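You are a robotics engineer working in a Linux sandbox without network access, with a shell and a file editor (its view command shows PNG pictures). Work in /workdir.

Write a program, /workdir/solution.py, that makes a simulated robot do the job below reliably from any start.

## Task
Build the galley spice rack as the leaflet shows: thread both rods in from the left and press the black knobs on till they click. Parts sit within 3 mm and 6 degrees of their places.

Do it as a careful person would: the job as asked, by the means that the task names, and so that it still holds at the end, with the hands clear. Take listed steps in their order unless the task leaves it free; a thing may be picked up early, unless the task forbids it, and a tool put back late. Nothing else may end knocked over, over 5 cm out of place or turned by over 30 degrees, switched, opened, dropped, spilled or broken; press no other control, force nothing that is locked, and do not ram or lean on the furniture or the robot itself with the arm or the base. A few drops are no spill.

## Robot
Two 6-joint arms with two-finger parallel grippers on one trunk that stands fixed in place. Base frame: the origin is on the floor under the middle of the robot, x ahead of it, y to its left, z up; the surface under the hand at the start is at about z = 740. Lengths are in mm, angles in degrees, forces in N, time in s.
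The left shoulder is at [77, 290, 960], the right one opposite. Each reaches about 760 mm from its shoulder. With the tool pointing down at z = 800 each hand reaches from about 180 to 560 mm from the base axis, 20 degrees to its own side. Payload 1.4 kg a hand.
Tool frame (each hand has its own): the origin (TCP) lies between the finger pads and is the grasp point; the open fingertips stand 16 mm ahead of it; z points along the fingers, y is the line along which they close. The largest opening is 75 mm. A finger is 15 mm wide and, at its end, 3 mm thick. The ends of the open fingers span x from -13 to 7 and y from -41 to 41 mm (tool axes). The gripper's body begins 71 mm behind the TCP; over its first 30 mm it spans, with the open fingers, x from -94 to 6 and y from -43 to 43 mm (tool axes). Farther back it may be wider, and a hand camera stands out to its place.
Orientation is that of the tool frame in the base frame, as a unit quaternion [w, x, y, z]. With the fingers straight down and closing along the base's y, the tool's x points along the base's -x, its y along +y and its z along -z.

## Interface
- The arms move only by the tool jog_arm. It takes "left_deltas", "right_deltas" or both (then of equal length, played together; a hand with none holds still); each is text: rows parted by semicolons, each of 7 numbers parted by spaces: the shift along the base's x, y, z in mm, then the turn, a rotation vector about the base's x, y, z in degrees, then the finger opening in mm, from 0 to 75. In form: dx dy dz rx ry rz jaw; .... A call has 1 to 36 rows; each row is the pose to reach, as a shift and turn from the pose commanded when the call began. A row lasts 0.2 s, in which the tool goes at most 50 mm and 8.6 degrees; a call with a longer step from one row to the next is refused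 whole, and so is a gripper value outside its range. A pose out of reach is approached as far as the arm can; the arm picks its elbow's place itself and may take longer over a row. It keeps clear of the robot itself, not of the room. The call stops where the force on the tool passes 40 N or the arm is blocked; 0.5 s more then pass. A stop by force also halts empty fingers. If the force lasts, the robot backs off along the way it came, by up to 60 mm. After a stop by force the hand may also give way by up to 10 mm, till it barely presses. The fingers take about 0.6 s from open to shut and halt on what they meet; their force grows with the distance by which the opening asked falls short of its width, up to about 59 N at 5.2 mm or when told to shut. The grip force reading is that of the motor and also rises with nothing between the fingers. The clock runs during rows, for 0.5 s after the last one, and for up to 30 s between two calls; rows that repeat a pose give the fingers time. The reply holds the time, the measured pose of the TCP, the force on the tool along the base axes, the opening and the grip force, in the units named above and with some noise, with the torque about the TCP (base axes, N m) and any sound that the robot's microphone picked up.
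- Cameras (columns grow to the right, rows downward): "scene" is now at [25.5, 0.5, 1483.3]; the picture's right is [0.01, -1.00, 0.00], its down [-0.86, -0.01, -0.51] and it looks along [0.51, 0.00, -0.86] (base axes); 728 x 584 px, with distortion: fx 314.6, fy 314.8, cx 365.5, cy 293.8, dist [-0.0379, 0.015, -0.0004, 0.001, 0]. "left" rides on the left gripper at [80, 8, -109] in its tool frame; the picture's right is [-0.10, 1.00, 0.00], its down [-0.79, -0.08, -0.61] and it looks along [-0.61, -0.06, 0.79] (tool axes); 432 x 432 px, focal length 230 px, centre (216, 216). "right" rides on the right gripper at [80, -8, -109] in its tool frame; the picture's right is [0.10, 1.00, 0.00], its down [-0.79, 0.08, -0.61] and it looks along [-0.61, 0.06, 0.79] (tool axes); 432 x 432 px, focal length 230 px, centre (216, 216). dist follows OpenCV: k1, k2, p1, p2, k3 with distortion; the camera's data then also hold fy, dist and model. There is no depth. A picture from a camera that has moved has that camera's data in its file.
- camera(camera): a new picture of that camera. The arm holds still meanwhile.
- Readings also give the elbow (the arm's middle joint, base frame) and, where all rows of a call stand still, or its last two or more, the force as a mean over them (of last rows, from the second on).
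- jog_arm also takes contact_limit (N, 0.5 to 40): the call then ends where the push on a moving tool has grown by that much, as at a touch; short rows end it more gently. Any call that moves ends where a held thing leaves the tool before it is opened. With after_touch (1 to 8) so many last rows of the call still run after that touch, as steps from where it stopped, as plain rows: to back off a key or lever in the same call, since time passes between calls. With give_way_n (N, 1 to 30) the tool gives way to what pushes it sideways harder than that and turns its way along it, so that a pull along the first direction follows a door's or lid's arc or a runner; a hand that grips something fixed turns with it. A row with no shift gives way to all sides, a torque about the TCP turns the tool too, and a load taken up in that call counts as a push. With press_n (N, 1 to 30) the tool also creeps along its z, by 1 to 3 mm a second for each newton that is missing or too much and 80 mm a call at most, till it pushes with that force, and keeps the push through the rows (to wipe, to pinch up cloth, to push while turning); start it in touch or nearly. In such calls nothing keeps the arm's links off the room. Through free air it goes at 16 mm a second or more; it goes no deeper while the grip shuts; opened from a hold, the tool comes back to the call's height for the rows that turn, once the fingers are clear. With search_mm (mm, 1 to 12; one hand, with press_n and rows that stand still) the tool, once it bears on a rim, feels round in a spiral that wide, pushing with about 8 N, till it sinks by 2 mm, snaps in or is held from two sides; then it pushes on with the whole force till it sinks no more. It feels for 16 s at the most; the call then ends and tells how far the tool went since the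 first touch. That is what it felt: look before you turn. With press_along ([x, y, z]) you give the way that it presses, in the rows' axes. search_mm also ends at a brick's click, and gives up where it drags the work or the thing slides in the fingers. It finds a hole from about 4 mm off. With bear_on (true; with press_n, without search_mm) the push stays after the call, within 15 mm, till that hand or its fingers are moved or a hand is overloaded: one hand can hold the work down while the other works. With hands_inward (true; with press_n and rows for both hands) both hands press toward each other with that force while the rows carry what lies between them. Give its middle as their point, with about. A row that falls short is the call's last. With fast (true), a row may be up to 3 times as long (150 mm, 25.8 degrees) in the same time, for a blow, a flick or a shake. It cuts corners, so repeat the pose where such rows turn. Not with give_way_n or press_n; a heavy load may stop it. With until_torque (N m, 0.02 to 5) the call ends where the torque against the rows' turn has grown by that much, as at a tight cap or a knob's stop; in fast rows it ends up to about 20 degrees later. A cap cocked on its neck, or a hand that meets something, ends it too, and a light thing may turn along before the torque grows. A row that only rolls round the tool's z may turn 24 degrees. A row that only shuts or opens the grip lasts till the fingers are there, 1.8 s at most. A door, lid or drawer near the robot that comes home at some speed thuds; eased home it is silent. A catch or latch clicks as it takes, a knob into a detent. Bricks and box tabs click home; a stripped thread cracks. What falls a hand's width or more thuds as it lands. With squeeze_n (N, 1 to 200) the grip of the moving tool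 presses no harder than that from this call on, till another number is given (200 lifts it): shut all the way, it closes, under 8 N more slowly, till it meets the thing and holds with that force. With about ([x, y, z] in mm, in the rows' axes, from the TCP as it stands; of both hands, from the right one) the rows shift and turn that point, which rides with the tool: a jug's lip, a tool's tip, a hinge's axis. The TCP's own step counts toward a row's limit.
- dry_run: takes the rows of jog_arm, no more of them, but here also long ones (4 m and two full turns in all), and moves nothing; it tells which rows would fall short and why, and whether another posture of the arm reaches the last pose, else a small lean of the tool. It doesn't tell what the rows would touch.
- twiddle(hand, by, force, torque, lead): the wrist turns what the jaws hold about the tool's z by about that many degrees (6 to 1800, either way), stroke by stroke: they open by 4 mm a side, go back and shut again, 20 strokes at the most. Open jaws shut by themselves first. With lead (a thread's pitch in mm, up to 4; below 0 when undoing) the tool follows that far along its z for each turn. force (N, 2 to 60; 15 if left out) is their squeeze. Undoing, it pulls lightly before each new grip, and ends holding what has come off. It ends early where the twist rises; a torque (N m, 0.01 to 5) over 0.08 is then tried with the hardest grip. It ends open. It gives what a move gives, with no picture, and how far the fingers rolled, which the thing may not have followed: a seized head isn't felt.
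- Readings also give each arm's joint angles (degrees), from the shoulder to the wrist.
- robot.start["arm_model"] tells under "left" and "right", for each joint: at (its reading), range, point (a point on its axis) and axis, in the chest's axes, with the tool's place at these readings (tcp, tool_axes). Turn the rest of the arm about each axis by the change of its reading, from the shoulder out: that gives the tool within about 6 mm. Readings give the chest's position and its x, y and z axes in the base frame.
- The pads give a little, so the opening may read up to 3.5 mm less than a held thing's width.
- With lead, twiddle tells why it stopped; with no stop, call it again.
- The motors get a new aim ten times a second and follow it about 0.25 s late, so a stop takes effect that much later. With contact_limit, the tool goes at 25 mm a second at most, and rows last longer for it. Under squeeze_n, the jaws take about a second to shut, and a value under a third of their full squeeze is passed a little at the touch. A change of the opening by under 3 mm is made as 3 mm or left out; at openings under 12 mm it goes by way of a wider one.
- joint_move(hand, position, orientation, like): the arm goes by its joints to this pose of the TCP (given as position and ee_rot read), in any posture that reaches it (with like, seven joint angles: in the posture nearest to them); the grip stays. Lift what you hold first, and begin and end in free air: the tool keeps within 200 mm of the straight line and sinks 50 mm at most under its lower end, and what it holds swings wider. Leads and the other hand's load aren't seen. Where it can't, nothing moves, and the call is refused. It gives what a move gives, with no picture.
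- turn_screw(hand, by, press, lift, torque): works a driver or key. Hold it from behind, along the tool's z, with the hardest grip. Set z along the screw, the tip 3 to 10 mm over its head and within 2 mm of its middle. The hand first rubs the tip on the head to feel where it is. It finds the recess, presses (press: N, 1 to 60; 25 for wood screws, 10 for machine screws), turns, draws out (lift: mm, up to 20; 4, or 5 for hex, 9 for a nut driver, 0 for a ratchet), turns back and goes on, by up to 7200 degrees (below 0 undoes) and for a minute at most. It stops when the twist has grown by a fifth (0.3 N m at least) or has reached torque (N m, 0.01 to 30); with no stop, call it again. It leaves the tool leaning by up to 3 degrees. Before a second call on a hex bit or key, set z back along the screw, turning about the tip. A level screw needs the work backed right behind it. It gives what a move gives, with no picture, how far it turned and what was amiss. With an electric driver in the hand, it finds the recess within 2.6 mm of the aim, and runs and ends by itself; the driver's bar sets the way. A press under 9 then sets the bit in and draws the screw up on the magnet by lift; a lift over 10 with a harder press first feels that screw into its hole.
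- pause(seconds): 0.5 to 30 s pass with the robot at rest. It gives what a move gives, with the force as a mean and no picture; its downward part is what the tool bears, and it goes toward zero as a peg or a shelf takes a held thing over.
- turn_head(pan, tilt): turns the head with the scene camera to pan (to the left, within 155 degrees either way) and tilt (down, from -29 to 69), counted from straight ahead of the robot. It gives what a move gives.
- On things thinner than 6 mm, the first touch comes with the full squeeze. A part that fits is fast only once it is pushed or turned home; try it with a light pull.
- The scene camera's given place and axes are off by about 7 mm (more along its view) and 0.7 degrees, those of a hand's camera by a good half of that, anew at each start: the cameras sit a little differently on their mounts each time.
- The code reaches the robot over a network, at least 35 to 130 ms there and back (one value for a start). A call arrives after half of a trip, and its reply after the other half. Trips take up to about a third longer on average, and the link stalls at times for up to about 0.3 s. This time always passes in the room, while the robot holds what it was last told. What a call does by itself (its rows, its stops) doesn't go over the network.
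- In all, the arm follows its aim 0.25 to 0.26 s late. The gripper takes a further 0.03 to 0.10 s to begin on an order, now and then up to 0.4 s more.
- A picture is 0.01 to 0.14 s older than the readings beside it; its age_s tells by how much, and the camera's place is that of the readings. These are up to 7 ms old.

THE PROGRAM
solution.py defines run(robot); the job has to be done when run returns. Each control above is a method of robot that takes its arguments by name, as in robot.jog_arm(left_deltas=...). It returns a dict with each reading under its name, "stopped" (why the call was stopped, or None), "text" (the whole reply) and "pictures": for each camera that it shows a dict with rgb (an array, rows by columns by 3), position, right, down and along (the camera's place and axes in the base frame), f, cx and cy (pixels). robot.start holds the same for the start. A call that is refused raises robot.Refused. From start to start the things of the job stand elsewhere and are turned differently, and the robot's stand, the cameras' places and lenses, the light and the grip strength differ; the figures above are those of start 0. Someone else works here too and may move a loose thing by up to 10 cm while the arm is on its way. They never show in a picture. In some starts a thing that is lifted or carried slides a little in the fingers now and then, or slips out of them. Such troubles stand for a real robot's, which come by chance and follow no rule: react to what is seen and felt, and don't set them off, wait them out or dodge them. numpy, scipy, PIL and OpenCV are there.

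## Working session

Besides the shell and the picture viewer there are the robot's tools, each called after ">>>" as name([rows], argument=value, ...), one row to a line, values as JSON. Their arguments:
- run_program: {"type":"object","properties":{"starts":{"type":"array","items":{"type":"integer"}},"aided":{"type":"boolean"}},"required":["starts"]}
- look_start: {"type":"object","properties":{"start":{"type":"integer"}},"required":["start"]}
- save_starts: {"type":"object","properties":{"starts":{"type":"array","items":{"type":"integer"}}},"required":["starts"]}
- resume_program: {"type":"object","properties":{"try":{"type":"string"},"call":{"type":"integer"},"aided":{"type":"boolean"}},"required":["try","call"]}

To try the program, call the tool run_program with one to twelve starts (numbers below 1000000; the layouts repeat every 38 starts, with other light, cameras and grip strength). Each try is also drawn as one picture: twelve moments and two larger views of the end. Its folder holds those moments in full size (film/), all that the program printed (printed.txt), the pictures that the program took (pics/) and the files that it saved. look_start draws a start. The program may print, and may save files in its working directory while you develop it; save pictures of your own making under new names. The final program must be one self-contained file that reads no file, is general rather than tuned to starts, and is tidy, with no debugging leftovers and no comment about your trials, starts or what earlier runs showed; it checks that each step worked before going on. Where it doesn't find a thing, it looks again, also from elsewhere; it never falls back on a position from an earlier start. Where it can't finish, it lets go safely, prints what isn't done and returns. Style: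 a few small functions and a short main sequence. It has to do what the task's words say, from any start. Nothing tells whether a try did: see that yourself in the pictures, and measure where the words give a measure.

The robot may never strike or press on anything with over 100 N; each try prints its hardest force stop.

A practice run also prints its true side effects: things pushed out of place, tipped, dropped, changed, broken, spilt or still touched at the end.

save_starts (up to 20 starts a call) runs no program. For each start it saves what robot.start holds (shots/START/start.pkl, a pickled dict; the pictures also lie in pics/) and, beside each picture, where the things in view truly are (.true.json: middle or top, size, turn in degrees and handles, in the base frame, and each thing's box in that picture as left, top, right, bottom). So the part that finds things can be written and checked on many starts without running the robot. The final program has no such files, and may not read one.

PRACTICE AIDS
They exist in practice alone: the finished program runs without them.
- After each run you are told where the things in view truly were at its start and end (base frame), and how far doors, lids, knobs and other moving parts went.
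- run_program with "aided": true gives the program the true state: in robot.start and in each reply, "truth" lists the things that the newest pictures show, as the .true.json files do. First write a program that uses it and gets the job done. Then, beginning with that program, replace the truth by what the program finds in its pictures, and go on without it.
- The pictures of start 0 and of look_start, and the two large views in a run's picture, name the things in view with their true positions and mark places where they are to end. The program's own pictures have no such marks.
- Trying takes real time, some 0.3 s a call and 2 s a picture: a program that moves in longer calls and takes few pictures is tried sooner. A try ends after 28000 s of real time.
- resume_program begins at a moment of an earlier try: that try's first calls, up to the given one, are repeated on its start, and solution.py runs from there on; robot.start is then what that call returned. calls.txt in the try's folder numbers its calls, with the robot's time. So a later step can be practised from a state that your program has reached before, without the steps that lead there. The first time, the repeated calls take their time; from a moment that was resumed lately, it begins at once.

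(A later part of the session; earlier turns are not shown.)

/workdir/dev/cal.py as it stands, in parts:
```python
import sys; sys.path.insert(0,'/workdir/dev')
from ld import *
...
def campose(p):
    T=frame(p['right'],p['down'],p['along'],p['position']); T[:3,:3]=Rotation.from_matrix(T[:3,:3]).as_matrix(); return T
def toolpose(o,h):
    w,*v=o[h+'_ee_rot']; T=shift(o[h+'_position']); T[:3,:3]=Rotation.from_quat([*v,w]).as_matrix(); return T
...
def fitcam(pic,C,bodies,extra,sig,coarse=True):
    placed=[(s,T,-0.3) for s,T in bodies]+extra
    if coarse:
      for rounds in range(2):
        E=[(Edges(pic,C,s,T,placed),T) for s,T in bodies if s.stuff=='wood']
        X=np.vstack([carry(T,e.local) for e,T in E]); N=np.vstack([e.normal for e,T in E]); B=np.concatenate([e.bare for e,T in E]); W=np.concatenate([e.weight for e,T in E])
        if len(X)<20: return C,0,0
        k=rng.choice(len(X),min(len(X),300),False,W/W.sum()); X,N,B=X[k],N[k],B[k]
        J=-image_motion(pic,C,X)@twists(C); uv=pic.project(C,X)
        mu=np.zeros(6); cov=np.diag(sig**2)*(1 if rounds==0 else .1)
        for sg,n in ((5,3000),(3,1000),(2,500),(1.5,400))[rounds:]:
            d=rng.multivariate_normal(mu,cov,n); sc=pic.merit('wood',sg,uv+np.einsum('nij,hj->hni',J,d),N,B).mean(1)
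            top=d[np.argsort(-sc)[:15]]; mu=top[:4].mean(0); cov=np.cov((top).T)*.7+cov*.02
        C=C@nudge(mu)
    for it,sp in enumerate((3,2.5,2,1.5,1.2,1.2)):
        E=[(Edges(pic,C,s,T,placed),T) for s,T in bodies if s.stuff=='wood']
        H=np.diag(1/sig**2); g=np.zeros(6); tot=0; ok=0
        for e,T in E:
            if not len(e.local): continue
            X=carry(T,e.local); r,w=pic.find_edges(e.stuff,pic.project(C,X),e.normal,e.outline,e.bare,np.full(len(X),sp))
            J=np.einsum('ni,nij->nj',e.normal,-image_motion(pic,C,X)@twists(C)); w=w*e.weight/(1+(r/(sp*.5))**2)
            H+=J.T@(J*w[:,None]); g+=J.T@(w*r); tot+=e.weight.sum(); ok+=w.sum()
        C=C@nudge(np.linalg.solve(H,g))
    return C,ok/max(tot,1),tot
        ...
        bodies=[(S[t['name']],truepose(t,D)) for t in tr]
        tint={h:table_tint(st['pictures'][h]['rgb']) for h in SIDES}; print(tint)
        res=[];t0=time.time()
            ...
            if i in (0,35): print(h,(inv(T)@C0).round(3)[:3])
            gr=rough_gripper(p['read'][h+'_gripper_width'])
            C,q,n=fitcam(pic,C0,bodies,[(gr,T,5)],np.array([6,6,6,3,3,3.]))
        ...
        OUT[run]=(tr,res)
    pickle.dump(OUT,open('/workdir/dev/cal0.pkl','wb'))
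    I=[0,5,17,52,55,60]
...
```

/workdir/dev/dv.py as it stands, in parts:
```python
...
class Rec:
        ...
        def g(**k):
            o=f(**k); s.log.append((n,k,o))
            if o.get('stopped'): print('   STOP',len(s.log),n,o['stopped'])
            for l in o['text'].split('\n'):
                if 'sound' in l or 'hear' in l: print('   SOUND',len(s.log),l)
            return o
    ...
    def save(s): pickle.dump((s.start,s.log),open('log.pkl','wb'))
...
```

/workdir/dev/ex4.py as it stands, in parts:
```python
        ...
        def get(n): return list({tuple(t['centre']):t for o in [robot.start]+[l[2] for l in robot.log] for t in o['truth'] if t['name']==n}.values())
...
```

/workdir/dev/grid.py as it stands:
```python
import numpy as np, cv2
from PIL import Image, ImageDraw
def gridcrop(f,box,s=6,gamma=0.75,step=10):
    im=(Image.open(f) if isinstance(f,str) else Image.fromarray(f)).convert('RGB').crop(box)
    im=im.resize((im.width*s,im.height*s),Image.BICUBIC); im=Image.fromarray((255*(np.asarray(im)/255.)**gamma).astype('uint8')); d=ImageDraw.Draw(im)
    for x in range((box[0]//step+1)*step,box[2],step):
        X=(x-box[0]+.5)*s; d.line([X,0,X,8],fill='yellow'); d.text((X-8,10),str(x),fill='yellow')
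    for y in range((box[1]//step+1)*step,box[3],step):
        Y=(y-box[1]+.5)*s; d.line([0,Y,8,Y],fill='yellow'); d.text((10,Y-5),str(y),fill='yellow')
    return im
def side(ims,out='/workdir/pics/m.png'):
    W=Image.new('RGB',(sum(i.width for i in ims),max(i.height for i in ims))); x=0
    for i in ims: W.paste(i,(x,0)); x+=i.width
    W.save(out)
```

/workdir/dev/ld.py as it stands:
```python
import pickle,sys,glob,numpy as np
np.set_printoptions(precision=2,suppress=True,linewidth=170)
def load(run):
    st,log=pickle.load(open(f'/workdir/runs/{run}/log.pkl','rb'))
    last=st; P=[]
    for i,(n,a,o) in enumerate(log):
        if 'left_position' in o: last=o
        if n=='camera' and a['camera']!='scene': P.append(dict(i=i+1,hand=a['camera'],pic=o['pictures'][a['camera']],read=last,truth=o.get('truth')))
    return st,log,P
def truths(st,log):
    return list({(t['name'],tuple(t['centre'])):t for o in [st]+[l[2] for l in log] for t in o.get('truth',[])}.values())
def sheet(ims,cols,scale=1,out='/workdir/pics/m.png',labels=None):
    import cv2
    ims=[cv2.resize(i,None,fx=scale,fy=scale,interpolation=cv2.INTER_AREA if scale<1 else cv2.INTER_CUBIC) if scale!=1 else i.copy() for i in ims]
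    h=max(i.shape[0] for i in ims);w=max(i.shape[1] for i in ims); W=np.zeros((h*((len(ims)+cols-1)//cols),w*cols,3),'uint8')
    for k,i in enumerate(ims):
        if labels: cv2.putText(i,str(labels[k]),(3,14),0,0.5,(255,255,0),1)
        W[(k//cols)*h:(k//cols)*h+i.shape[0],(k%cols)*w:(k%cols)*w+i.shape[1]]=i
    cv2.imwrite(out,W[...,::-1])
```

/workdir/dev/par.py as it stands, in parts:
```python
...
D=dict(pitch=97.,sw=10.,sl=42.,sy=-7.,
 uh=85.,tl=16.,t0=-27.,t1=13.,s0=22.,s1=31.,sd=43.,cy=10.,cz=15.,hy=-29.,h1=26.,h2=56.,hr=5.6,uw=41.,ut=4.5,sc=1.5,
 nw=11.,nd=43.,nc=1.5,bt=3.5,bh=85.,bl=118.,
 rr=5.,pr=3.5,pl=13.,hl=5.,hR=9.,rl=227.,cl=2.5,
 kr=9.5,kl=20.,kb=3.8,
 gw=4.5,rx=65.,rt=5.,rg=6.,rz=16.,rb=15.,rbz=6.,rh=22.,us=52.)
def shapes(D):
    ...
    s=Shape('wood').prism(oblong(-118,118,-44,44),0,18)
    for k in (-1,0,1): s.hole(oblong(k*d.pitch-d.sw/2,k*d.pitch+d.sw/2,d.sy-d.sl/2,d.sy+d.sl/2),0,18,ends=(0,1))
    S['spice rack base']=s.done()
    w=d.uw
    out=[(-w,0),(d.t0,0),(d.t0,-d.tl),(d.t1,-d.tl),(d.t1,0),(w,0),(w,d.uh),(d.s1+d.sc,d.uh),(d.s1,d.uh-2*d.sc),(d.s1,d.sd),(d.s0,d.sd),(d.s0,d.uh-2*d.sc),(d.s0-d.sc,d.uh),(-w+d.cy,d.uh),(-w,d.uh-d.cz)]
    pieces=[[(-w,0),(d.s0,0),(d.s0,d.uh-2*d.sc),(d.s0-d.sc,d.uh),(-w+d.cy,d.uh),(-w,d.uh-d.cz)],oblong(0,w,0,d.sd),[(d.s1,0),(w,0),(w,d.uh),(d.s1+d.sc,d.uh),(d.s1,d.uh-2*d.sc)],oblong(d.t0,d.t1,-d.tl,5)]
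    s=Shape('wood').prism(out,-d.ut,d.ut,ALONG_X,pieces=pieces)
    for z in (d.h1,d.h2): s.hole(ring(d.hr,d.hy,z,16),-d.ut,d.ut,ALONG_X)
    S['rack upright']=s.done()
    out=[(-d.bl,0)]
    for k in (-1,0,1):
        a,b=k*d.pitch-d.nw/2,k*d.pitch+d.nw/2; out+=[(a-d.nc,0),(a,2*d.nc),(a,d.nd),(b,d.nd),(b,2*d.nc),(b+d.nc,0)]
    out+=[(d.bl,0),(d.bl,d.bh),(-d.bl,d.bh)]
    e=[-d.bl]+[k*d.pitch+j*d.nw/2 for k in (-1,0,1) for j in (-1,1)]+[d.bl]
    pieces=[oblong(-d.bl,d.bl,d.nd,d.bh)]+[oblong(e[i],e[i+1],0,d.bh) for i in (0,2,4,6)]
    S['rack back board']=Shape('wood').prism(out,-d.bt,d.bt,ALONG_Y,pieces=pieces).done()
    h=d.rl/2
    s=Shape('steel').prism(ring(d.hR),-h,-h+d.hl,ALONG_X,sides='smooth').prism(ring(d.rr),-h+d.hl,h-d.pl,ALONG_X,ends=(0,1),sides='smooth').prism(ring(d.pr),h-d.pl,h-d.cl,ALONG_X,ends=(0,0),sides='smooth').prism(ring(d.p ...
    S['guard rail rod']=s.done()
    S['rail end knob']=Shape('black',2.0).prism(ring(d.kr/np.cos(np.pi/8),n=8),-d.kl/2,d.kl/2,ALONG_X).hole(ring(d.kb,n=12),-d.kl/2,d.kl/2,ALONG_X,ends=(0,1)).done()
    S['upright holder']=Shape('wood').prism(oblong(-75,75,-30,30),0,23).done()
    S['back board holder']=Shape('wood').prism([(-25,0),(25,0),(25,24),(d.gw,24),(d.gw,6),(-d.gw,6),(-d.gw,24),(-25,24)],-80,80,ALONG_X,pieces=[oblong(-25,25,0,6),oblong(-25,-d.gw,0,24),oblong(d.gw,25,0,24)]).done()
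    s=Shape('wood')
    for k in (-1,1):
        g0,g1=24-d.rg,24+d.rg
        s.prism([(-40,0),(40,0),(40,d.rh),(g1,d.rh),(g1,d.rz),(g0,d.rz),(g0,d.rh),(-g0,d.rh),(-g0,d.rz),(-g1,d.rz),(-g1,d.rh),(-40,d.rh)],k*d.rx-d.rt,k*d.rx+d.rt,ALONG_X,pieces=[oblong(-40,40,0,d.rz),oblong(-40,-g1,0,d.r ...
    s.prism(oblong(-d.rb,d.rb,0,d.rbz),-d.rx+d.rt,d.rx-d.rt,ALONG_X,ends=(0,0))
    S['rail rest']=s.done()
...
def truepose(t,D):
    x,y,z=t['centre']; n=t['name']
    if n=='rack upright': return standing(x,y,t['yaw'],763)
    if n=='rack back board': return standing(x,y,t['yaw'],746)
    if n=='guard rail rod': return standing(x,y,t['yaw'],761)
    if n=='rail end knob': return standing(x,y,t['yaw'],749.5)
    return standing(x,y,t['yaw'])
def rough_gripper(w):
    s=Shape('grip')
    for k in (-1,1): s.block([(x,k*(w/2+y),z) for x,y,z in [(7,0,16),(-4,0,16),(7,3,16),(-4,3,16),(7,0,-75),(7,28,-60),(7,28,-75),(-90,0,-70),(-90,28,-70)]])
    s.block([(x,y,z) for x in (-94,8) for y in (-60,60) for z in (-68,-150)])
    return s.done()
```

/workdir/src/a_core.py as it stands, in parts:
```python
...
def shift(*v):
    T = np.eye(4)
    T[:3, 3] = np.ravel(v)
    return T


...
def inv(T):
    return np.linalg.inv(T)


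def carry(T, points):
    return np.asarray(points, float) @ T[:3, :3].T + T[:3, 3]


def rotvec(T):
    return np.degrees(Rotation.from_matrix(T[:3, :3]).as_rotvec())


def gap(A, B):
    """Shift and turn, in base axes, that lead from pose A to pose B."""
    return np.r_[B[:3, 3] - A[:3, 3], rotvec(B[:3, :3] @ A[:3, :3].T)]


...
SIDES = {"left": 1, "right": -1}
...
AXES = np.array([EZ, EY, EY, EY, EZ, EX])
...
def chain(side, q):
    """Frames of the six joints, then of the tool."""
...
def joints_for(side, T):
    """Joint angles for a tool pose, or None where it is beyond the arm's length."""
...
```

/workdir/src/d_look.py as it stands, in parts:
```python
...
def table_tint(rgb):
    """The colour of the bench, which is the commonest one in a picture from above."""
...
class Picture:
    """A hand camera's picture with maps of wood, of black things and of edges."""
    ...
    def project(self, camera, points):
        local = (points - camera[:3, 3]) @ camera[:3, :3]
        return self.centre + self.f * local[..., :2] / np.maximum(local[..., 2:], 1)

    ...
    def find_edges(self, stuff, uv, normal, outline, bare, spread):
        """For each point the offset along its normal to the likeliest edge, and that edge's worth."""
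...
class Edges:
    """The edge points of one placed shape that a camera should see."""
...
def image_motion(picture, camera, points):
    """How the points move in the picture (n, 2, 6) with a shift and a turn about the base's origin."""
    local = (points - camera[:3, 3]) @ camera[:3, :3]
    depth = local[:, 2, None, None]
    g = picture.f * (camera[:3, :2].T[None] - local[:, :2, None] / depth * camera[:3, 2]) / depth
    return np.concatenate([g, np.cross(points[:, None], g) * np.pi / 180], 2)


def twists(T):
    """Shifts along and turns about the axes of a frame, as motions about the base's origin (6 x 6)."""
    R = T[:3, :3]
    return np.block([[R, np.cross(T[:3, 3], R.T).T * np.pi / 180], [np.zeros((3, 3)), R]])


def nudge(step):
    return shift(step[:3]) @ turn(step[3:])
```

View /workdir/pics/m.png

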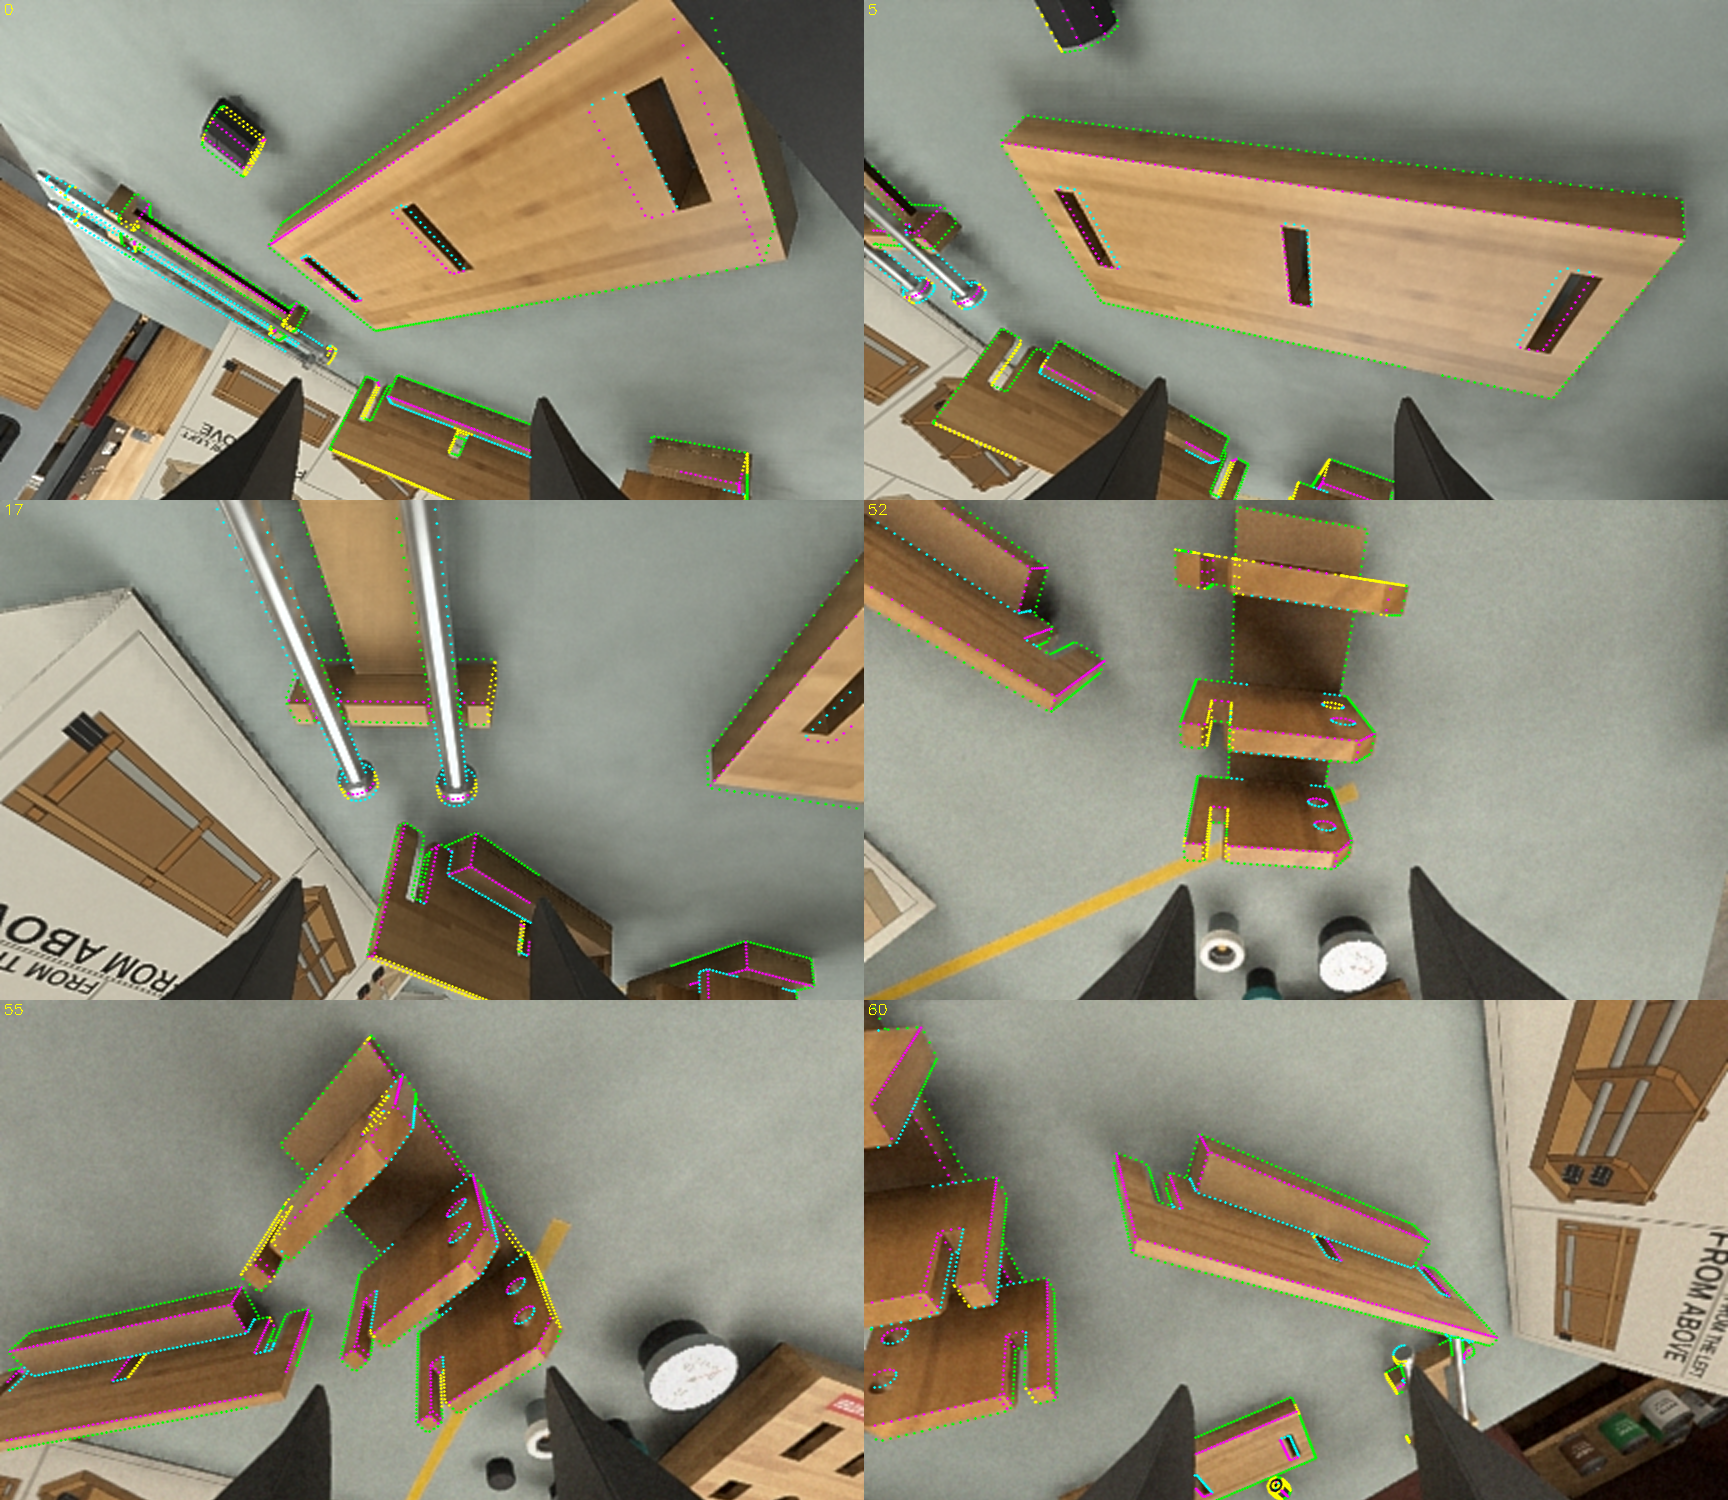

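```bash
cd /workdir; cat > dev/ba.py <<'E'
import sys; sys.path.insert(0,'/workdir/dev')
from cal import *
D.update(pitch=100.,rx=60.,rb=18.,rt=5.,hy=-30.,h1=27.,h2=56.)
FREE=[k for k in D if k not in('bl','uw','hR','kl','rl','gw','us','rz','rbz')]
OUT=pickle.load(open('/workdir/dev/cal0.pkl','rb'))
R={}
for run,(tr,res) in OUT.items():
    st,log,P=load(run); tint={h:table_tint(st['pictures'][h]['rgb']) for h in SIDES}
    R[run]=dict(tr=tr,T=[truepose(t,D) for t in tr],C=[r[0] for r in res],res=res,P=P,tint=tint)
S=shapes(D)
for run,r in R.items():
    bodies=[(S[t['name']],T) for t,T in zip(r['tr'],r['T'])]; r['q']=[]
    for i,p in enumerate(r['P']):
        pic=Picture(p['pic'],r['tint'][p['hand']]); _,_,_,C0,T,h=r['res'][i]; gr=rough_gripper(p['read'][h+'_gripper_width'])
        C,q,n=max((fitcam(pic,C0,bodies,[(gr,T,5)],np.array([6,6,6,3,3,3.])) for k in range(2)),key=lambda a:a[1]); r['C'][i]=C; r['q'].append(q)
D0=dict(D); bias=np.zeros(3)
for it,sp in enumerate((3,2.5,2,1.5,1.2,1.0,1.0,.8,.8)):
    S=shapes(D); dS={}
    for k in FREE:
        S2=shapes({**D,k:D[k]+1e-5})
        for n in S:
            if len(S2[n].points)==len(S[n].points):
                d=(S2[n].points-S[n].points)/1e-5
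                if np.abs(d).max()>1e-3: dS.setdefault(n,[]).append((FREE.index(k),d))
    nf=len(FREE)+3; N=nf+sum(6*len(r['T'])+6*len(r['C']) for r in R.values()); H=np.zeros((N,N)); g=np.zeros(N); o=nf
    for j,k in enumerate(FREE): H[j,j]=.1; g[j]=(D0[k]-D[k])*.1
    for j in (1,2,3): H[nf-j,nf-j]=1
    stat={}
    for run,r in R.items():
        r['o']=o; ob=o; oc=o+6*len(r['T']); o=oc+6*len(r['C'])
        for b,(t,T) in enumerate(zip(r['tr'],r['T'])):
            T0=truepose(t,D); d=inv(T)@T0; e=np.r_[d[:3,3],rotvec(d)]
            s=np.array([.4,.4,.05,.05,.05,.4])
            if t['name'] in('rack upright','rack back board'): s=np.array([.5,.5,.5,.5,.5,.4])
            if t['name'] in('guard rail rod','rail end knob'): s=np.array([.5,.5,.5,.05,.3,.4])
            ix=np.arange(6)+ob+6*b; H[ix,ix]+=1/s**2; g[ix]+=e/s**2
        for i,p in enumerate(r['P']):
            C=r['C'][i]; _,_,_,C0,T,h=r['res'][i]; ic=np.arange(6)+oc+6*i; H[ic,ic]+=1e-3
            if r['q'][i]<.4: continue
            pic=Picture(p['pic'],r['tint'][h]); placed=[(S[t['name']],T_,-0.3) for t,T_ in zip(r['tr'],r['T'])]+[(rough_gripper(p['read'][h+'_gripper_width']),C@inv(C0)@T,5)]
            for b,(t,Tb) in enumerate(zip(r['tr'],r['T'])):
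                n=t['name']; e=Edges(pic,C,S[n],Tb,placed)
                if len(e.local)<3: continue
                X=carry(Tb,e.local); uv=pic.project(C,X); rr,w=pic.find_edges(e.stuff,uv,e.normal,e.outline,e.bare,np.full(len(X),sp))
                G=np.einsum('ni,nij->nj',e.normal,image_motion(pic,C,X)); Jp=np.zeros((len(X),nf))
                for j,d in dS.get(n,[]): Jp[:,j]=((d[e.index]@Tb[:3,:3].T)*G[:,:3]).sum(1)
                Jp[:,-1]=e.outline*(e.stuff=='wood'); Jp[:,-2]=e.outline*(e.stuff=='steel'); Jp[:,-3]=e.outline*(e.stuff=='black'); rr=rr-Jp[:,-3:]@bias
                w=w*e.weight/(1+(rr/(sp*.5))**2)*4; 
                if e.stuff=='steel': w*=e.outline
                J=np.c_[Jp,G@twists(Tb),-G@twists(C)]; ix=np.r_[np.arange(nf),np.arange(6)+ob+6*b,ic]
                H[np.ix_(ix,ix)]+=J.T@(J*w[:,None]); g[ix]+=J.T@(w*rr); a=stat.setdefault(n,np.zeros(3)); a+=[w.sum()/4,e.weight.sum(),(w*rr**2).sum()/4]
    x=np.linalg.solve(H,g)
    for j,k in enumerate(FREE): D[k]+=x[j]
    bias+=x[nf-3:nf]
    for run,r in R.items():
        o=r['o']
        for b in range(len(r['T'])): r['T'][b]=r['T'][b]@nudge(x[o:o+6]); o+=6
        r['H']=[]
        for i in range(len(r['C'])): r['C'][i]=r['C'][i]@nudge(x[o:o+6]); r['H'].append(H[o:o+6,o:o+6].copy()); o+=6
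print({k:round(float(v),2) for k,v in D.items()},bias); print({n:(round(a[0]/a[1],2),round((a[2]/a[0])**.5,2)) for n,a in stat.items()})
for run,r in R.items():
    print([(t['name'][-5:],round(T[2,3],1),np.round(rotvec(inv(truepose(t,D))@T)[:2],1).tolist()) for t,T in zip(r['tr'],r['T']) if t['name'][:4] in('rack','guar') or 'knob' in t['name']]); del r['P']
pickle.dump((D,R),open('/workdir/dev/ba.pkl','wb'))
E
time python3 dev/ba.py | sed 's/np.float64//g'
```

```text
{'pitch': 100.04, 'sw': 8.98, 'sl': 39.9, 'sy': -5.97, 'uh': 84.91, 'tl': 16.0, 't0': -27.0, 't1': 13.18, 's0': 24.28, 's1': 31.92, 'sd': 45.05, 'cy': 11.85, 'cz': 11.9, 'hy': -27.97, 'h1': 27.85, 'h2': 59.95, 'hr': 5.5, 'uw': 41.0, 'ut': 4.52, 'sc': 1.33, 'nw': 10.19, 'nd': 45.02, 'nc': 2.14, 'bt': 3.44, 'bh': 84.9, 'bl': 118.0, 'rr': 4.57, 'pr': 2.65, 'pl': 11.44, 'hl': 5.41, 'hR': 9.0, 'rl': 227.0, 'cl': 2.5, 'kr': 9.43, 'kl': 20.0, 'kb': 3.21, 'gw': 4.5, 'rx': 65.89, 'rt': 5.15, 'rg': 7.21, 'rz': 16.0, 'rb': 15.21, 'rbz': 6.0, 'rh': 21.51, 'us': 52.0} [-0.35  0.03 -0.19]
{'spice rack base': ((0.69), (0.16)), 'rack upright': ((0.64), (0.23)), 'rack back board': ((0.68), (0.18)), 'guard rail rod': ((0.47), (0.32)), 'rail end knob': ((0.61), (0.26)), 'rail rest': ((0.31), (0.36)), 'upright holder': ((0.61), (0.22)), 'back board holder': ((0.73), (0.2))}
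[('right', (763.2), [0.1, 0.1]), ('right', (763.2), [-0.1, 0.0]), ('right', (763.2), [-0.0, 0.0]), ('board', (746.1), [0.0, 0.0]), ('l rod', (761.1), [-0.0, -0.1]), ('l rod', (761.7), [0.0, -0.4]), (' knob', (749.9), [0.0, 0.3]), (' knob', (750.0), [0.0, 0.1])]
[('right', (763.2), [0.0, 0.0]), ('right', (763.2), [-0.0, 0.0]), ('right', (763.1), [0.0, 0.1]), ('board', (746.2), [-0.1, 0.0]), ('l rod', (760.4), [-0.0, 0.2]), ('l rod', (760.8), [0.0, -0.1]), (' knob', (749.5), [-0.0, 0.0]), (' knob', (749.4), [0.0, 0.1])]
[('right', (763.2), [0.0, 0.1]), ('right', (763.2), [0.0, 0.1]), ('right', (763.2), [0.1, 0.0]), ('board', (746.4), [-0.0, -0.0]), ('l rod', (760.8), [-0.0, 0.2]), ('l rod', (760.8), [0.0, 0.3]), (' knob', (749.6), [-0.0, 0.0]), (' knob', (749.6), [-0.0, 0.1])]
real	3m48.885s
user	4m16.278s
sys	0m6.205s
```

```bash
cd /workdir
cat > dev/kcal.py <<'E'
import sys; sys.path.insert(0,'/workdir/dev')
from cal import *
from scipy.optimize import least_squares
M=[]
for s in range(38):
    d=pickle.load(open(f'shots/{s}/start.pkl','rb'))
    for h in ['left']:
        m=inv(toolpose(d,h))@campose(d['pictures'][h]); M.append(np.r_[m[:3,3],rotvec(m)])
print(np.array(M).mean(0),np.array(M).std(0)); print(np.array(M)[:8])
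D,R=pickle.load(open('dev/ba.pkl','rb'))
MASS=[(1,[0,0,132],1.5),(2,[122,0,30],1.0),(3,[50,0,20],.45),(4,[20,0,0],.4),(5,[80,0,-15],.75)]
def gravity(side,q):
    F=chain(side,q); t=np.zeros(6)
    for k,c,m in MASS:
        p=carry(F[k],c)
        for j in range(k+1): t[j]+=np.cross(p-F[j][:3,3],[0,0,-9.81e-3*m])@(F[j][:3,:3]@AXES[j])
    return t
if __name__=='__main__':
  for run,r in R.items():
    for h in SIDES:
        I=[i for i,x in enumerate(r['res']) if x[5]==h and r['q'][i]>.45 and np.sqrt(np.diag(np.linalg.inv(r['H'][i])))[:3].max()<.6]
        Q=np.array([joints_for(SIDES[h],r['res'][i][4]) for i in I]); G=np.array([gravity(SIDES[h],q) for q in Q])
        Ms=np.array([np.r_[(m:=inv(r['res'][i][4])@r['res'][i][3])[:3,3],rotvec(m)] for i in I]); M0=nudge(np.median(Ms,0))
        def res(x,mode,raw=False):
            out=[]
            for i,q,g in zip(I,Q,G):
                dq=x[:6].copy()
                if mode>=1: dq+=x[12:18]*g
                if mode>=2: dq+=x[18:24]*np.tanh(g/.03)
                B=nudge(x[24:30]) if mode>=3 else np.eye(4)
                T=shift(60,300*SIDES[h],960)@B@shift(-60,-300*SIDES[h],-960)@chain(SIDES[h],q+dq)[-1]; Tt=r['C'][i]@inv(M0@nudge(x[6:12])); out.append(gap(T,Tt))
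            out=np.array(out)
            return out if raw else np.r_[(out*[1,1,1,4,4,4]).ravel(),x*.1]
        print(run,h,len(I),'mount sd',Ms.std(0),'raw rms',np.sqrt((res(np.zeros(30),0,True)**2).mean(0)))
        for mode in (0,1,2,3):
            x=least_squares(res,np.zeros(30),args=(mode,),loss='soft_l1').x
            print('  ',mode,np.sqrt((res(x,mode,True)**2).mean(0)),*([x[:6],x[6:12],'\n      ',x[12:18],x[18:24]] if mode==2 else [x[24:]] if mode==3 else []))
E
python3 dev/kcal.py
```

```text
[  79.96    7.78 -109.77  -28.44  -31.36   91.75] [0.6  0.28 0.76 0.07 0.08 0.05]
[[  80.22    7.32 -109.81  -28.52  -31.43   91.69]
 [  80.24    7.62 -110.09  -28.5   -31.3    91.72]
 [  79.93    7.28 -109.97  -28.59  -31.41   91.7 ]
 [  80.      8.19 -109.85  -28.39  -31.45   91.74]
 [  79.7     7.7  -109.9   -28.4   -31.33   91.89]
 [  80.39    7.58 -110.01  -28.49  -31.26   91.73]
 [  80.6     7.71 -110.    -28.3   -31.36   91.67]
 [  79.91    8.07 -109.88  -28.41  -31.46   91.81]]
010_start4 left 33 mount sd [0.33 0.26 0.22 0.07 0.05 0.05] raw rms [2.26 8.83 5.18 2.61 2.5  4.4 ]
   0 [2.1  2.54 1.35 0.25 0.48 0.19]
   1 [1.03 2.49 1.54 0.31 0.15 0.2 ]
   2 [0.93 2.36 1.51 0.27 0.18 0.19] [ 1.32  0.76 -2.31  3.13 -2.01  5.35] [ 0.73  0.2   2.67  0.08 -0.33  0.43] 
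       [-0.   -0.    0.5  -0.18 -0.17  1.34] [ 0.    0.76 -2.31  0.37 -0.08 -0.08]
   3 [0.46 0.56 0.36 0.07 0.1  0.12] [10.01  3.71 -0.05  0.02 -1.13  0.21]
010_start4 right 18 mount sd [0.34 0.37 0.18 0.06 0.06 0.04] raw rms [3.53 5.91 7.07 2.15 1.49 0.54]
   0 [1.64 2.49 1.89 0.18 0.16 0.2 ]
   1 [0.99 2.32 1.21 0.27 0.22 0.19]
   2 [0.98 2.32 1.2  0.27 0.22 0.19] [-0.69  0.98 -0.86  0.7  -0.43 -1.21] [-0.39 -2.49  5.64 -0.16  0.18 -0.19] 
       [-0.   -0.08  0.    0.48 -0.1   0.87] [ 0.    0.98 -0.86  1.92 -0.05 -0.05]
   3 [0.67 0.74 0.42 0.11 0.09 0.14] [10.26  0.62 -2.11 -0.28 -0.53 -0.04]
010_start9 left 29 mount sd [0.19 0.29 0.17 0.06 0.05 0.05] raw rms [2.44 5.17 3.94 1.73 1.01 0.41]
   0 [1.47 2.7  1.68 0.32 0.28 0.17]
   1 [0.93 2.37 1.73 0.35 0.17 0.17]
   2 [0.86 2.38 1.81 0.31 0.17 0.17] [ 0.42  0.59  0.12  1.34  0.6  -0.02] [-2.65 -0.62 -1.51 -0.18 -0.25  0.15] 
       [-0.   -0.   -0.26  0.69 -1.94  1.64] [0.   0.59 0.12 0.26 0.19 0.  ]
   3 [0.51 0.7  0.21 0.07 0.08 0.13] [ 6.89  1.17 -0.91 -0.17 -1.26 -0.13]
010_start9 right 18 mount sd [0.33 0.25 0.2  0.06 0.06 0.04] raw rms [1.63 3.2  1.55 0.73 0.95 2.27]
   0 [1.06 0.69 1.39 0.21 0.2  0.19]
   1 [0.81 0.79 0.68 0.13 0.14 0.19]
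   2 [0.81 0.79 0.68 0.12 0.15 0.19] [-0.14 -0.4   0.28 -0.09 -0.06  1.07] [-0.05  1.05 -1.07  0.11 -0.8   1.06] 
       [ 0.    0.08 -0.04  0.41 -0.15 -2.47] [ 0.   -0.4   0.28  0.02  0.02  0.09]
   3 [0.4  0.45 0.17 0.05 0.07 0.09] [-0.92 -3.32  0.74 -0.12 -1.07  0.05]
010_start16 left 29 mount sd [0.29 0.23 0.18 0.06 0.07 0.05] raw rms [ 7.46 15.53  8.91  1.47  3.42  2.39]
   0 [2.11 3.64 1.84 0.37 0.3  0.24]
   1 [1.78 3.72 1.4  0.42 0.21 0.23]
   2 [1.7  3.63 1.51 0.36 0.24 0.24] [ 1.58  1.06 -0.13  2.17 -1.67 -1.37] [ -0.54   1.3  -16.14   0.19  -0.22  -0.22] 
       [ 0.   -0.04 -0.28  0.47  0.91 -0.83] [ 0.    1.06 -0.13  0.47 -0.16  0.24]
   3 [0.52 0.68 0.31 0.08 0.08 0.12] [10.02  5.43 -2.02  0.12 -0.92  0.25]
010_start16 right 26 mount sd [0.26 0.3  0.17 0.07 0.06 0.05] raw rms [2.97 6.76 9.8  3.37 1.54 5.87]
   0 [2.56 3.68 3.27 0.29 0.22 0.31]
   1 [1.53 3.59 2.58 0.35 0.33 0.31]
   2 [1.5  3.5  2.58 0.35 0.34 0.32] [-0.71  1.35 -1.76  3.17  0.34 -5.5 ] [-0.32 -5.77  3.23  0.07  1.14 -1.08] 
       [ 0.   -0.08  0.22  0.44 -0.09  0.65] [-0.    1.34 -1.76  0.06 -0.17 -0.19]
   3 [0.76 1.53 0.7  0.14 0.1  0.18] [11.44  3.1  -3.45 -0.18 -1.59 -0.15]
```

```bash
cd /workdir; cat > dev/kcal2.py <<'E'
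from kcal import *
def jac(side,q,M):
    F=chain(side,q); g=gravity(side,q); cols={}
    tw=lambda T:twists(T)
    ax=[tw(F[j])[:,3:]@AXES[j] for j in range(6)]
    cols['off']=np.array(ax).T; cols['mount']=tw(F[-1]@M); B=tw(shift(60,300*side,920)); cols['bxyz']=B[:,:3]; cols['brot']=B[:,3:5]
    cols['grav']=(np.array(ax)*g[:,None]).T[:,1:]; cols['lash']=(np.array(ax)*np.tanh(g/.03)[:,None]).T[:,3:]
    cols['len']=np.c_[tw(F[0])[:,0],tw(F[1])[:,2],tw(F[2])[:,0],tw(F[3])[:,0],tw(F[1])[:,1]]
    cols['twist']=np.c_[tw(F[0])[:,3],tw(F[1])[:,[3,5]],tw(F[2])[:,[3,5]],tw(F[3])[:,3],tw(F[4])[:,4]]
    cols['ecc']=np.array([ax[j]*f(np.radians(q[j])) for j in range(6) for f in (np.sin,np.cos)]).T
    cols['gain']=np.array([ax[j]*q[j]/57 for j in range(6)]).T
    return cols,F[-1]
PR=dict(off=3,mount=np.array([3,3,3,.4,.4,.4]),bxyz=10,brot=1,grav=1,lash=.5,len=5,twist=.5,ecc=1,gain=1)
for use in (['off','mount','bxyz'],['off','mount','bxyz','brot'],['off','mount','bxyz','brot','grav'],['off','mount','bxyz','brot','len'],['off','mount','len','grav'],['off','mount','ecc'],['off','mount','gain'],['off','mount','ecc','grav'],['off','mount','gain','grav'],['off','mount','bxyz','brot','gain','grav'],['off','mount','bxyz','brot','grav','twist']):
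  print(use); RS=[];XS=[]
  for run,r in R.items():
    for h in SIDES:
        I=[i for i,x in enumerate(r['res']) if x[5]==h and r['q'][i]>.45 and np.sqrt(np.diag(np.linalg.inv(r['H'][i])))[:3].max()<.6]
        Q=np.array([joints_for(SIDES[h],r['res'][i][4]) for i in I]); Ms=np.array([np.r_[(m:=inv(r['res'][i][4])@r['res'][i][3])[:3,3],rotvec(m)] for i in I]); M0=nudge(np.median(Ms,0))
        x=None; W=np.array([1,1,1,5,5,5])/.4; off=np.zeros(6); mt=np.zeros(6)
        for it in range(3):
            A=[];b=[]
            for i,q in zip(I,Q):
                c,T=jac(SIDES[h],q+off,M0@nudge(mt)); Tt=r['C'][i]@inv(M0@nudge(mt)); P=np.eye(6); P[:3,3:]=-np.cross(T[:3,3],np.eye(3)).T*np.pi/180
                a=P@np.hstack([c[k] for k in use]); A.append(a*W[:,None]); b.append((gap(T,Tt)+a[:,:12]@np.r_[off,mt])*W)
            A=np.vstack(A);b=np.concatenate(b); pr=np.concatenate([np.ones(c[k].shape[1])*PR[k] for k in use])
            x=np.linalg.solve(A.T@A+np.diag(1/pr**2),A.T@b); off=x[:6]; mt=x[6:12]
        RS.append(np.sqrt((((b-A@x).reshape(-1,6)/W)**2).mean(0))); XS.append(x)
  print('   ',np.mean(RS,0))
  if use in (['off','mount','gain','grav'],['off','mount','bxyz','brot','gain','grav'],['off','mount','ecc','grav']): print(np.array(XS).round(1))
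E
cd dev; sed -i "s#open('dev/ba#open('/workdir/dev/ba#; s#f'shots#f'/workdir/shots#" kcal.py; python3 kcal2.py | tail -n +10
```

```text
['off', 'mount', 'bxyz']
    [0.85 1.02 1.3  0.27 0.26 0.21]
['off', 'mount', 'bxyz', 'brot']
    [0.69 0.82 0.57 0.13 0.19 0.14]
['off', 'mount', 'bxyz', 'brot', 'grav']
    [0.59 0.76 0.37 0.09 0.09 0.13]
['off', 'mount', 'bxyz', 'brot', 'len']
    [0.56 0.72 0.48 0.13 0.19 0.14]
['off', 'mount', 'len', 'grav']
    [1.17 2.11 1.31 0.23 0.15 0.21]
['off', 'mount', 'ecc']
    [1.35 1.74 1.52 0.26 0.22 0.28]
['off', 'mount', 'gain']
    [1.38 1.79 1.59 0.28 0.22 0.29]
['off', 'mount', 'ecc', 'grav']
    [1.28 1.66 1.35 0.25 0.19 0.26]
[[  1.4   4.5  -7.7  -0.3  -2.5   5.8   0.    0.1   2.4  -0.   -0.1   0.1  -0.3  -0.3   1.8  -1.1  -0.9   2.1   2.6   2.9  -1.    0.5  -0.1   0.1  -0.3   0.7   0.
   -1.7  -1.2]
 [ -0.   -0.9  -2.1   3.    0.9  -1.4   0.1  -1.9   4.8  -0.4  -0.   -0.   -1.1  -0.   -1.4   1.5   0.4  -0.5  -0.    0.1  -1.6  -1.4  -0.2   0.    0.2   0.1  -0.2
   -2.1  -4. ]
 [  0.1   2.5  -3.    4.1   0.6   0.1  -2.7  -0.3  -1.1  -0.5  -0.2   0.   -0.6  -0.1   1.2  -0.6   0.2   0.5  -1.8  -1.7  -2.3   0.1  -0.2  -0.2  -0.1   0.2   0.7
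   -4.   -3.2]
 [  0.5  -1.2   0.7  -0.2   0.5   2.3  -2.6   0.7  -0.7   0.1  -0.1   0.1   0.   -0.8  -0.4   0.1  -0.    0.3  -0.    0.1  -0.4  -0.6  -0.1  -0.1   0.1  -0.1   0.5
   -1.1   0.2]
 [  1.7   4.1  -4.4   3.2  -1.3  -1.4  -0.    1.4 -16.    0.2  -0.3  -0.3  -0.5  -0.4   3.5  -0.2   0.1  -0.1  -0.7  -0.3  -0.3  -0.4  -0.1   0.1  -0.4   0.6   0.2
    0.3   0.8]
 [  0.7  -1.3  -5.6   3.2   1.2  -6.5   1.9  -4.7   1.6  -0.    0.2  -0.1  -1.5  -0.5  -0.9   2.2   0.4  -0.4   0.1   0.9  -0.7  -0.8  -0.3  -0.3   0.2   0.7  -0.6
   -1.1  -5.9]]
['off', 'mount', 'gain', 'grav']
    [1.33 1.7  1.45 0.27 0.2  0.27]
[[  1.    2.4  -4.4   3.5  -2.1   5.8   0.2   0.    2.5  -0.   -0.    0.1  -0.5   0.7  -0.4  -0.4  -0.8  -0.1  -0.1   0.5   0.2  -1.4  -1.7]
 [ -0.    0.   -1.4   2.9  -0.5  -1.4   0.1  -2.1   5.   -0.5   0.   -0.   -1.   -2.7   0.4   0.1  -1.9  -0.1   0.3  -0.1   0.1  -2.6  -4. ]
 [ -0.    1.5  -1.5   1.9   0.7  -0.   -2.7  -0.3  -1.4  -0.4  -0.1   0.   -0.5   0.7   0.2  -0.2  -1.8  -0.2  -0.1   0.1   0.6  -3.3  -2.6]
 [ -0.3  -1.2   0.8   0.1  -0.1   2.2  -2.6   0.7  -0.6   0.1  -0.    0.1   0.4  -0.6  -0.1  -0.2  -0.6  -0.    0.1  -0.1   0.4  -1.4   0.3]
 [  1.3   3.1  -3.3   2.5  -1.7  -1.4  -0.    1.5 -16.1   0.2  -0.3  -0.3  -0.6   2.    0.2  -0.1  -0.3  -0.1  -0.3   0.3   0.5   0.2   0.9]
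 [ -0.    1.2  -5.2   4.3   0.4  -6.8   2.1  -5.6   2.4  -0.1   0.2  -0.1  -1.   -1.4   0.5  -0.6  -0.9  -0.1   0.2   0.5  -0.5  -1.3  -5.6]]
['off', 'mount', 'bxyz', 'brot', 'gain', 'grav']
    [0.58 0.73 0.36 0.09 0.08 0.13]
[[  0.4   1.2  -1.    2.2  -2.6   4.8  -0.8  -0.9   1.8   0.1   0.1   0.2  10.9   3.9   0.1   0.   -1.2  -0.    0.6   0.    0.1  -0.1  -0.   -0.    0.2   0.5   0.6
    0.2]
 [  0.1   0.4  -0.4   3.1   0.   -0.7   1.   -1.4   2.8  -0.3  -0.2  -0.2  10.6   0.2  -3.   -0.3  -0.5  -0.2   0.2  -0.2  -0.4  -1.1  -0.   -0.    0.1  -0.1  -1.4
   -0.4]
 [ -0.3   1.   -0.4   1.7   0.4  -0.7  -2.9  -1.   -0.7  -0.1  -0.    0.1   7.5   1.1  -1.1  -0.2  -1.3  -0.    0.4   0.   -0.   -0.5  -0.   -0.    0.1   0.6   0.1
    0.9]
 [  0.1   0.2   0.   -0.    0.4   2.7  -2.6   0.3   0.4   0.2  -0.1   0.1  -0.4  -3.5   0.6  -0.1  -1.    0.   -0.4   0.1   0.   -0.3  -0.    0.1  -0.    0.4   0.3
    0.3]
 [  0.5   0.8  -0.7   2.6  -2.2  -2.5  -0.3   0.  -14.2   0.2  -0.1  -0.1  10.7   5.5  -1.7   0.2  -0.9  -0.    0.5  -0.1  -0.1  -0.1  -0.1  -0.    0.1   0.4   0.6
    1.8]
 [ -0.1   0.8  -0.    3.1   1.2  -6.2   2.5  -3.5  -0.5  -0.1   0.3  -0.   12.8   3.1  -4.4  -0.2  -1.5  -0.2  -0.   -0.1  -0.1  -1.1   0.    0.    0.    0.4  -0.4
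   -0.5]]
['off', 'mount', 'bxyz', 'brot', 'grav', 'twist']
    [0.56 0.75 0.37 0.09 0.08 0.12]
```

```bash
cd /workdir
python3 -c "
import sys; sys.path.insert(0,'dev')
from ld import *
from grid import *
st,log,P=load('010_start9')
g=lambda i:P[i]['pic']['rgb']
side([gridcrop(g(30),(10,160,420,400),2,.55,20),gridcrop(g(33),(70,160,340,400),2,.55,20)],'pics/a.png')
side([gridcrop(g(30),(115,165,185,260),5,.55),gridcrop(g(30),(250,165,330,260),5,.55),gridcrop(g(34),(170,165,260,260),5,.55)],'pics/b.png')
a=Image.open('pics/a.png');b=Image.open('pics/b.png');W=Image.new('RGB',(1360,960));W.paste(a,(0,0));W.paste(b,(0,480));W.save('pics/m.png')
print([P[i]['read']['right_gripper_width'] for i in range(30,35)])
"
```

```text
[75.0, 50.1, 24.9, 9.9, 0.0]
```

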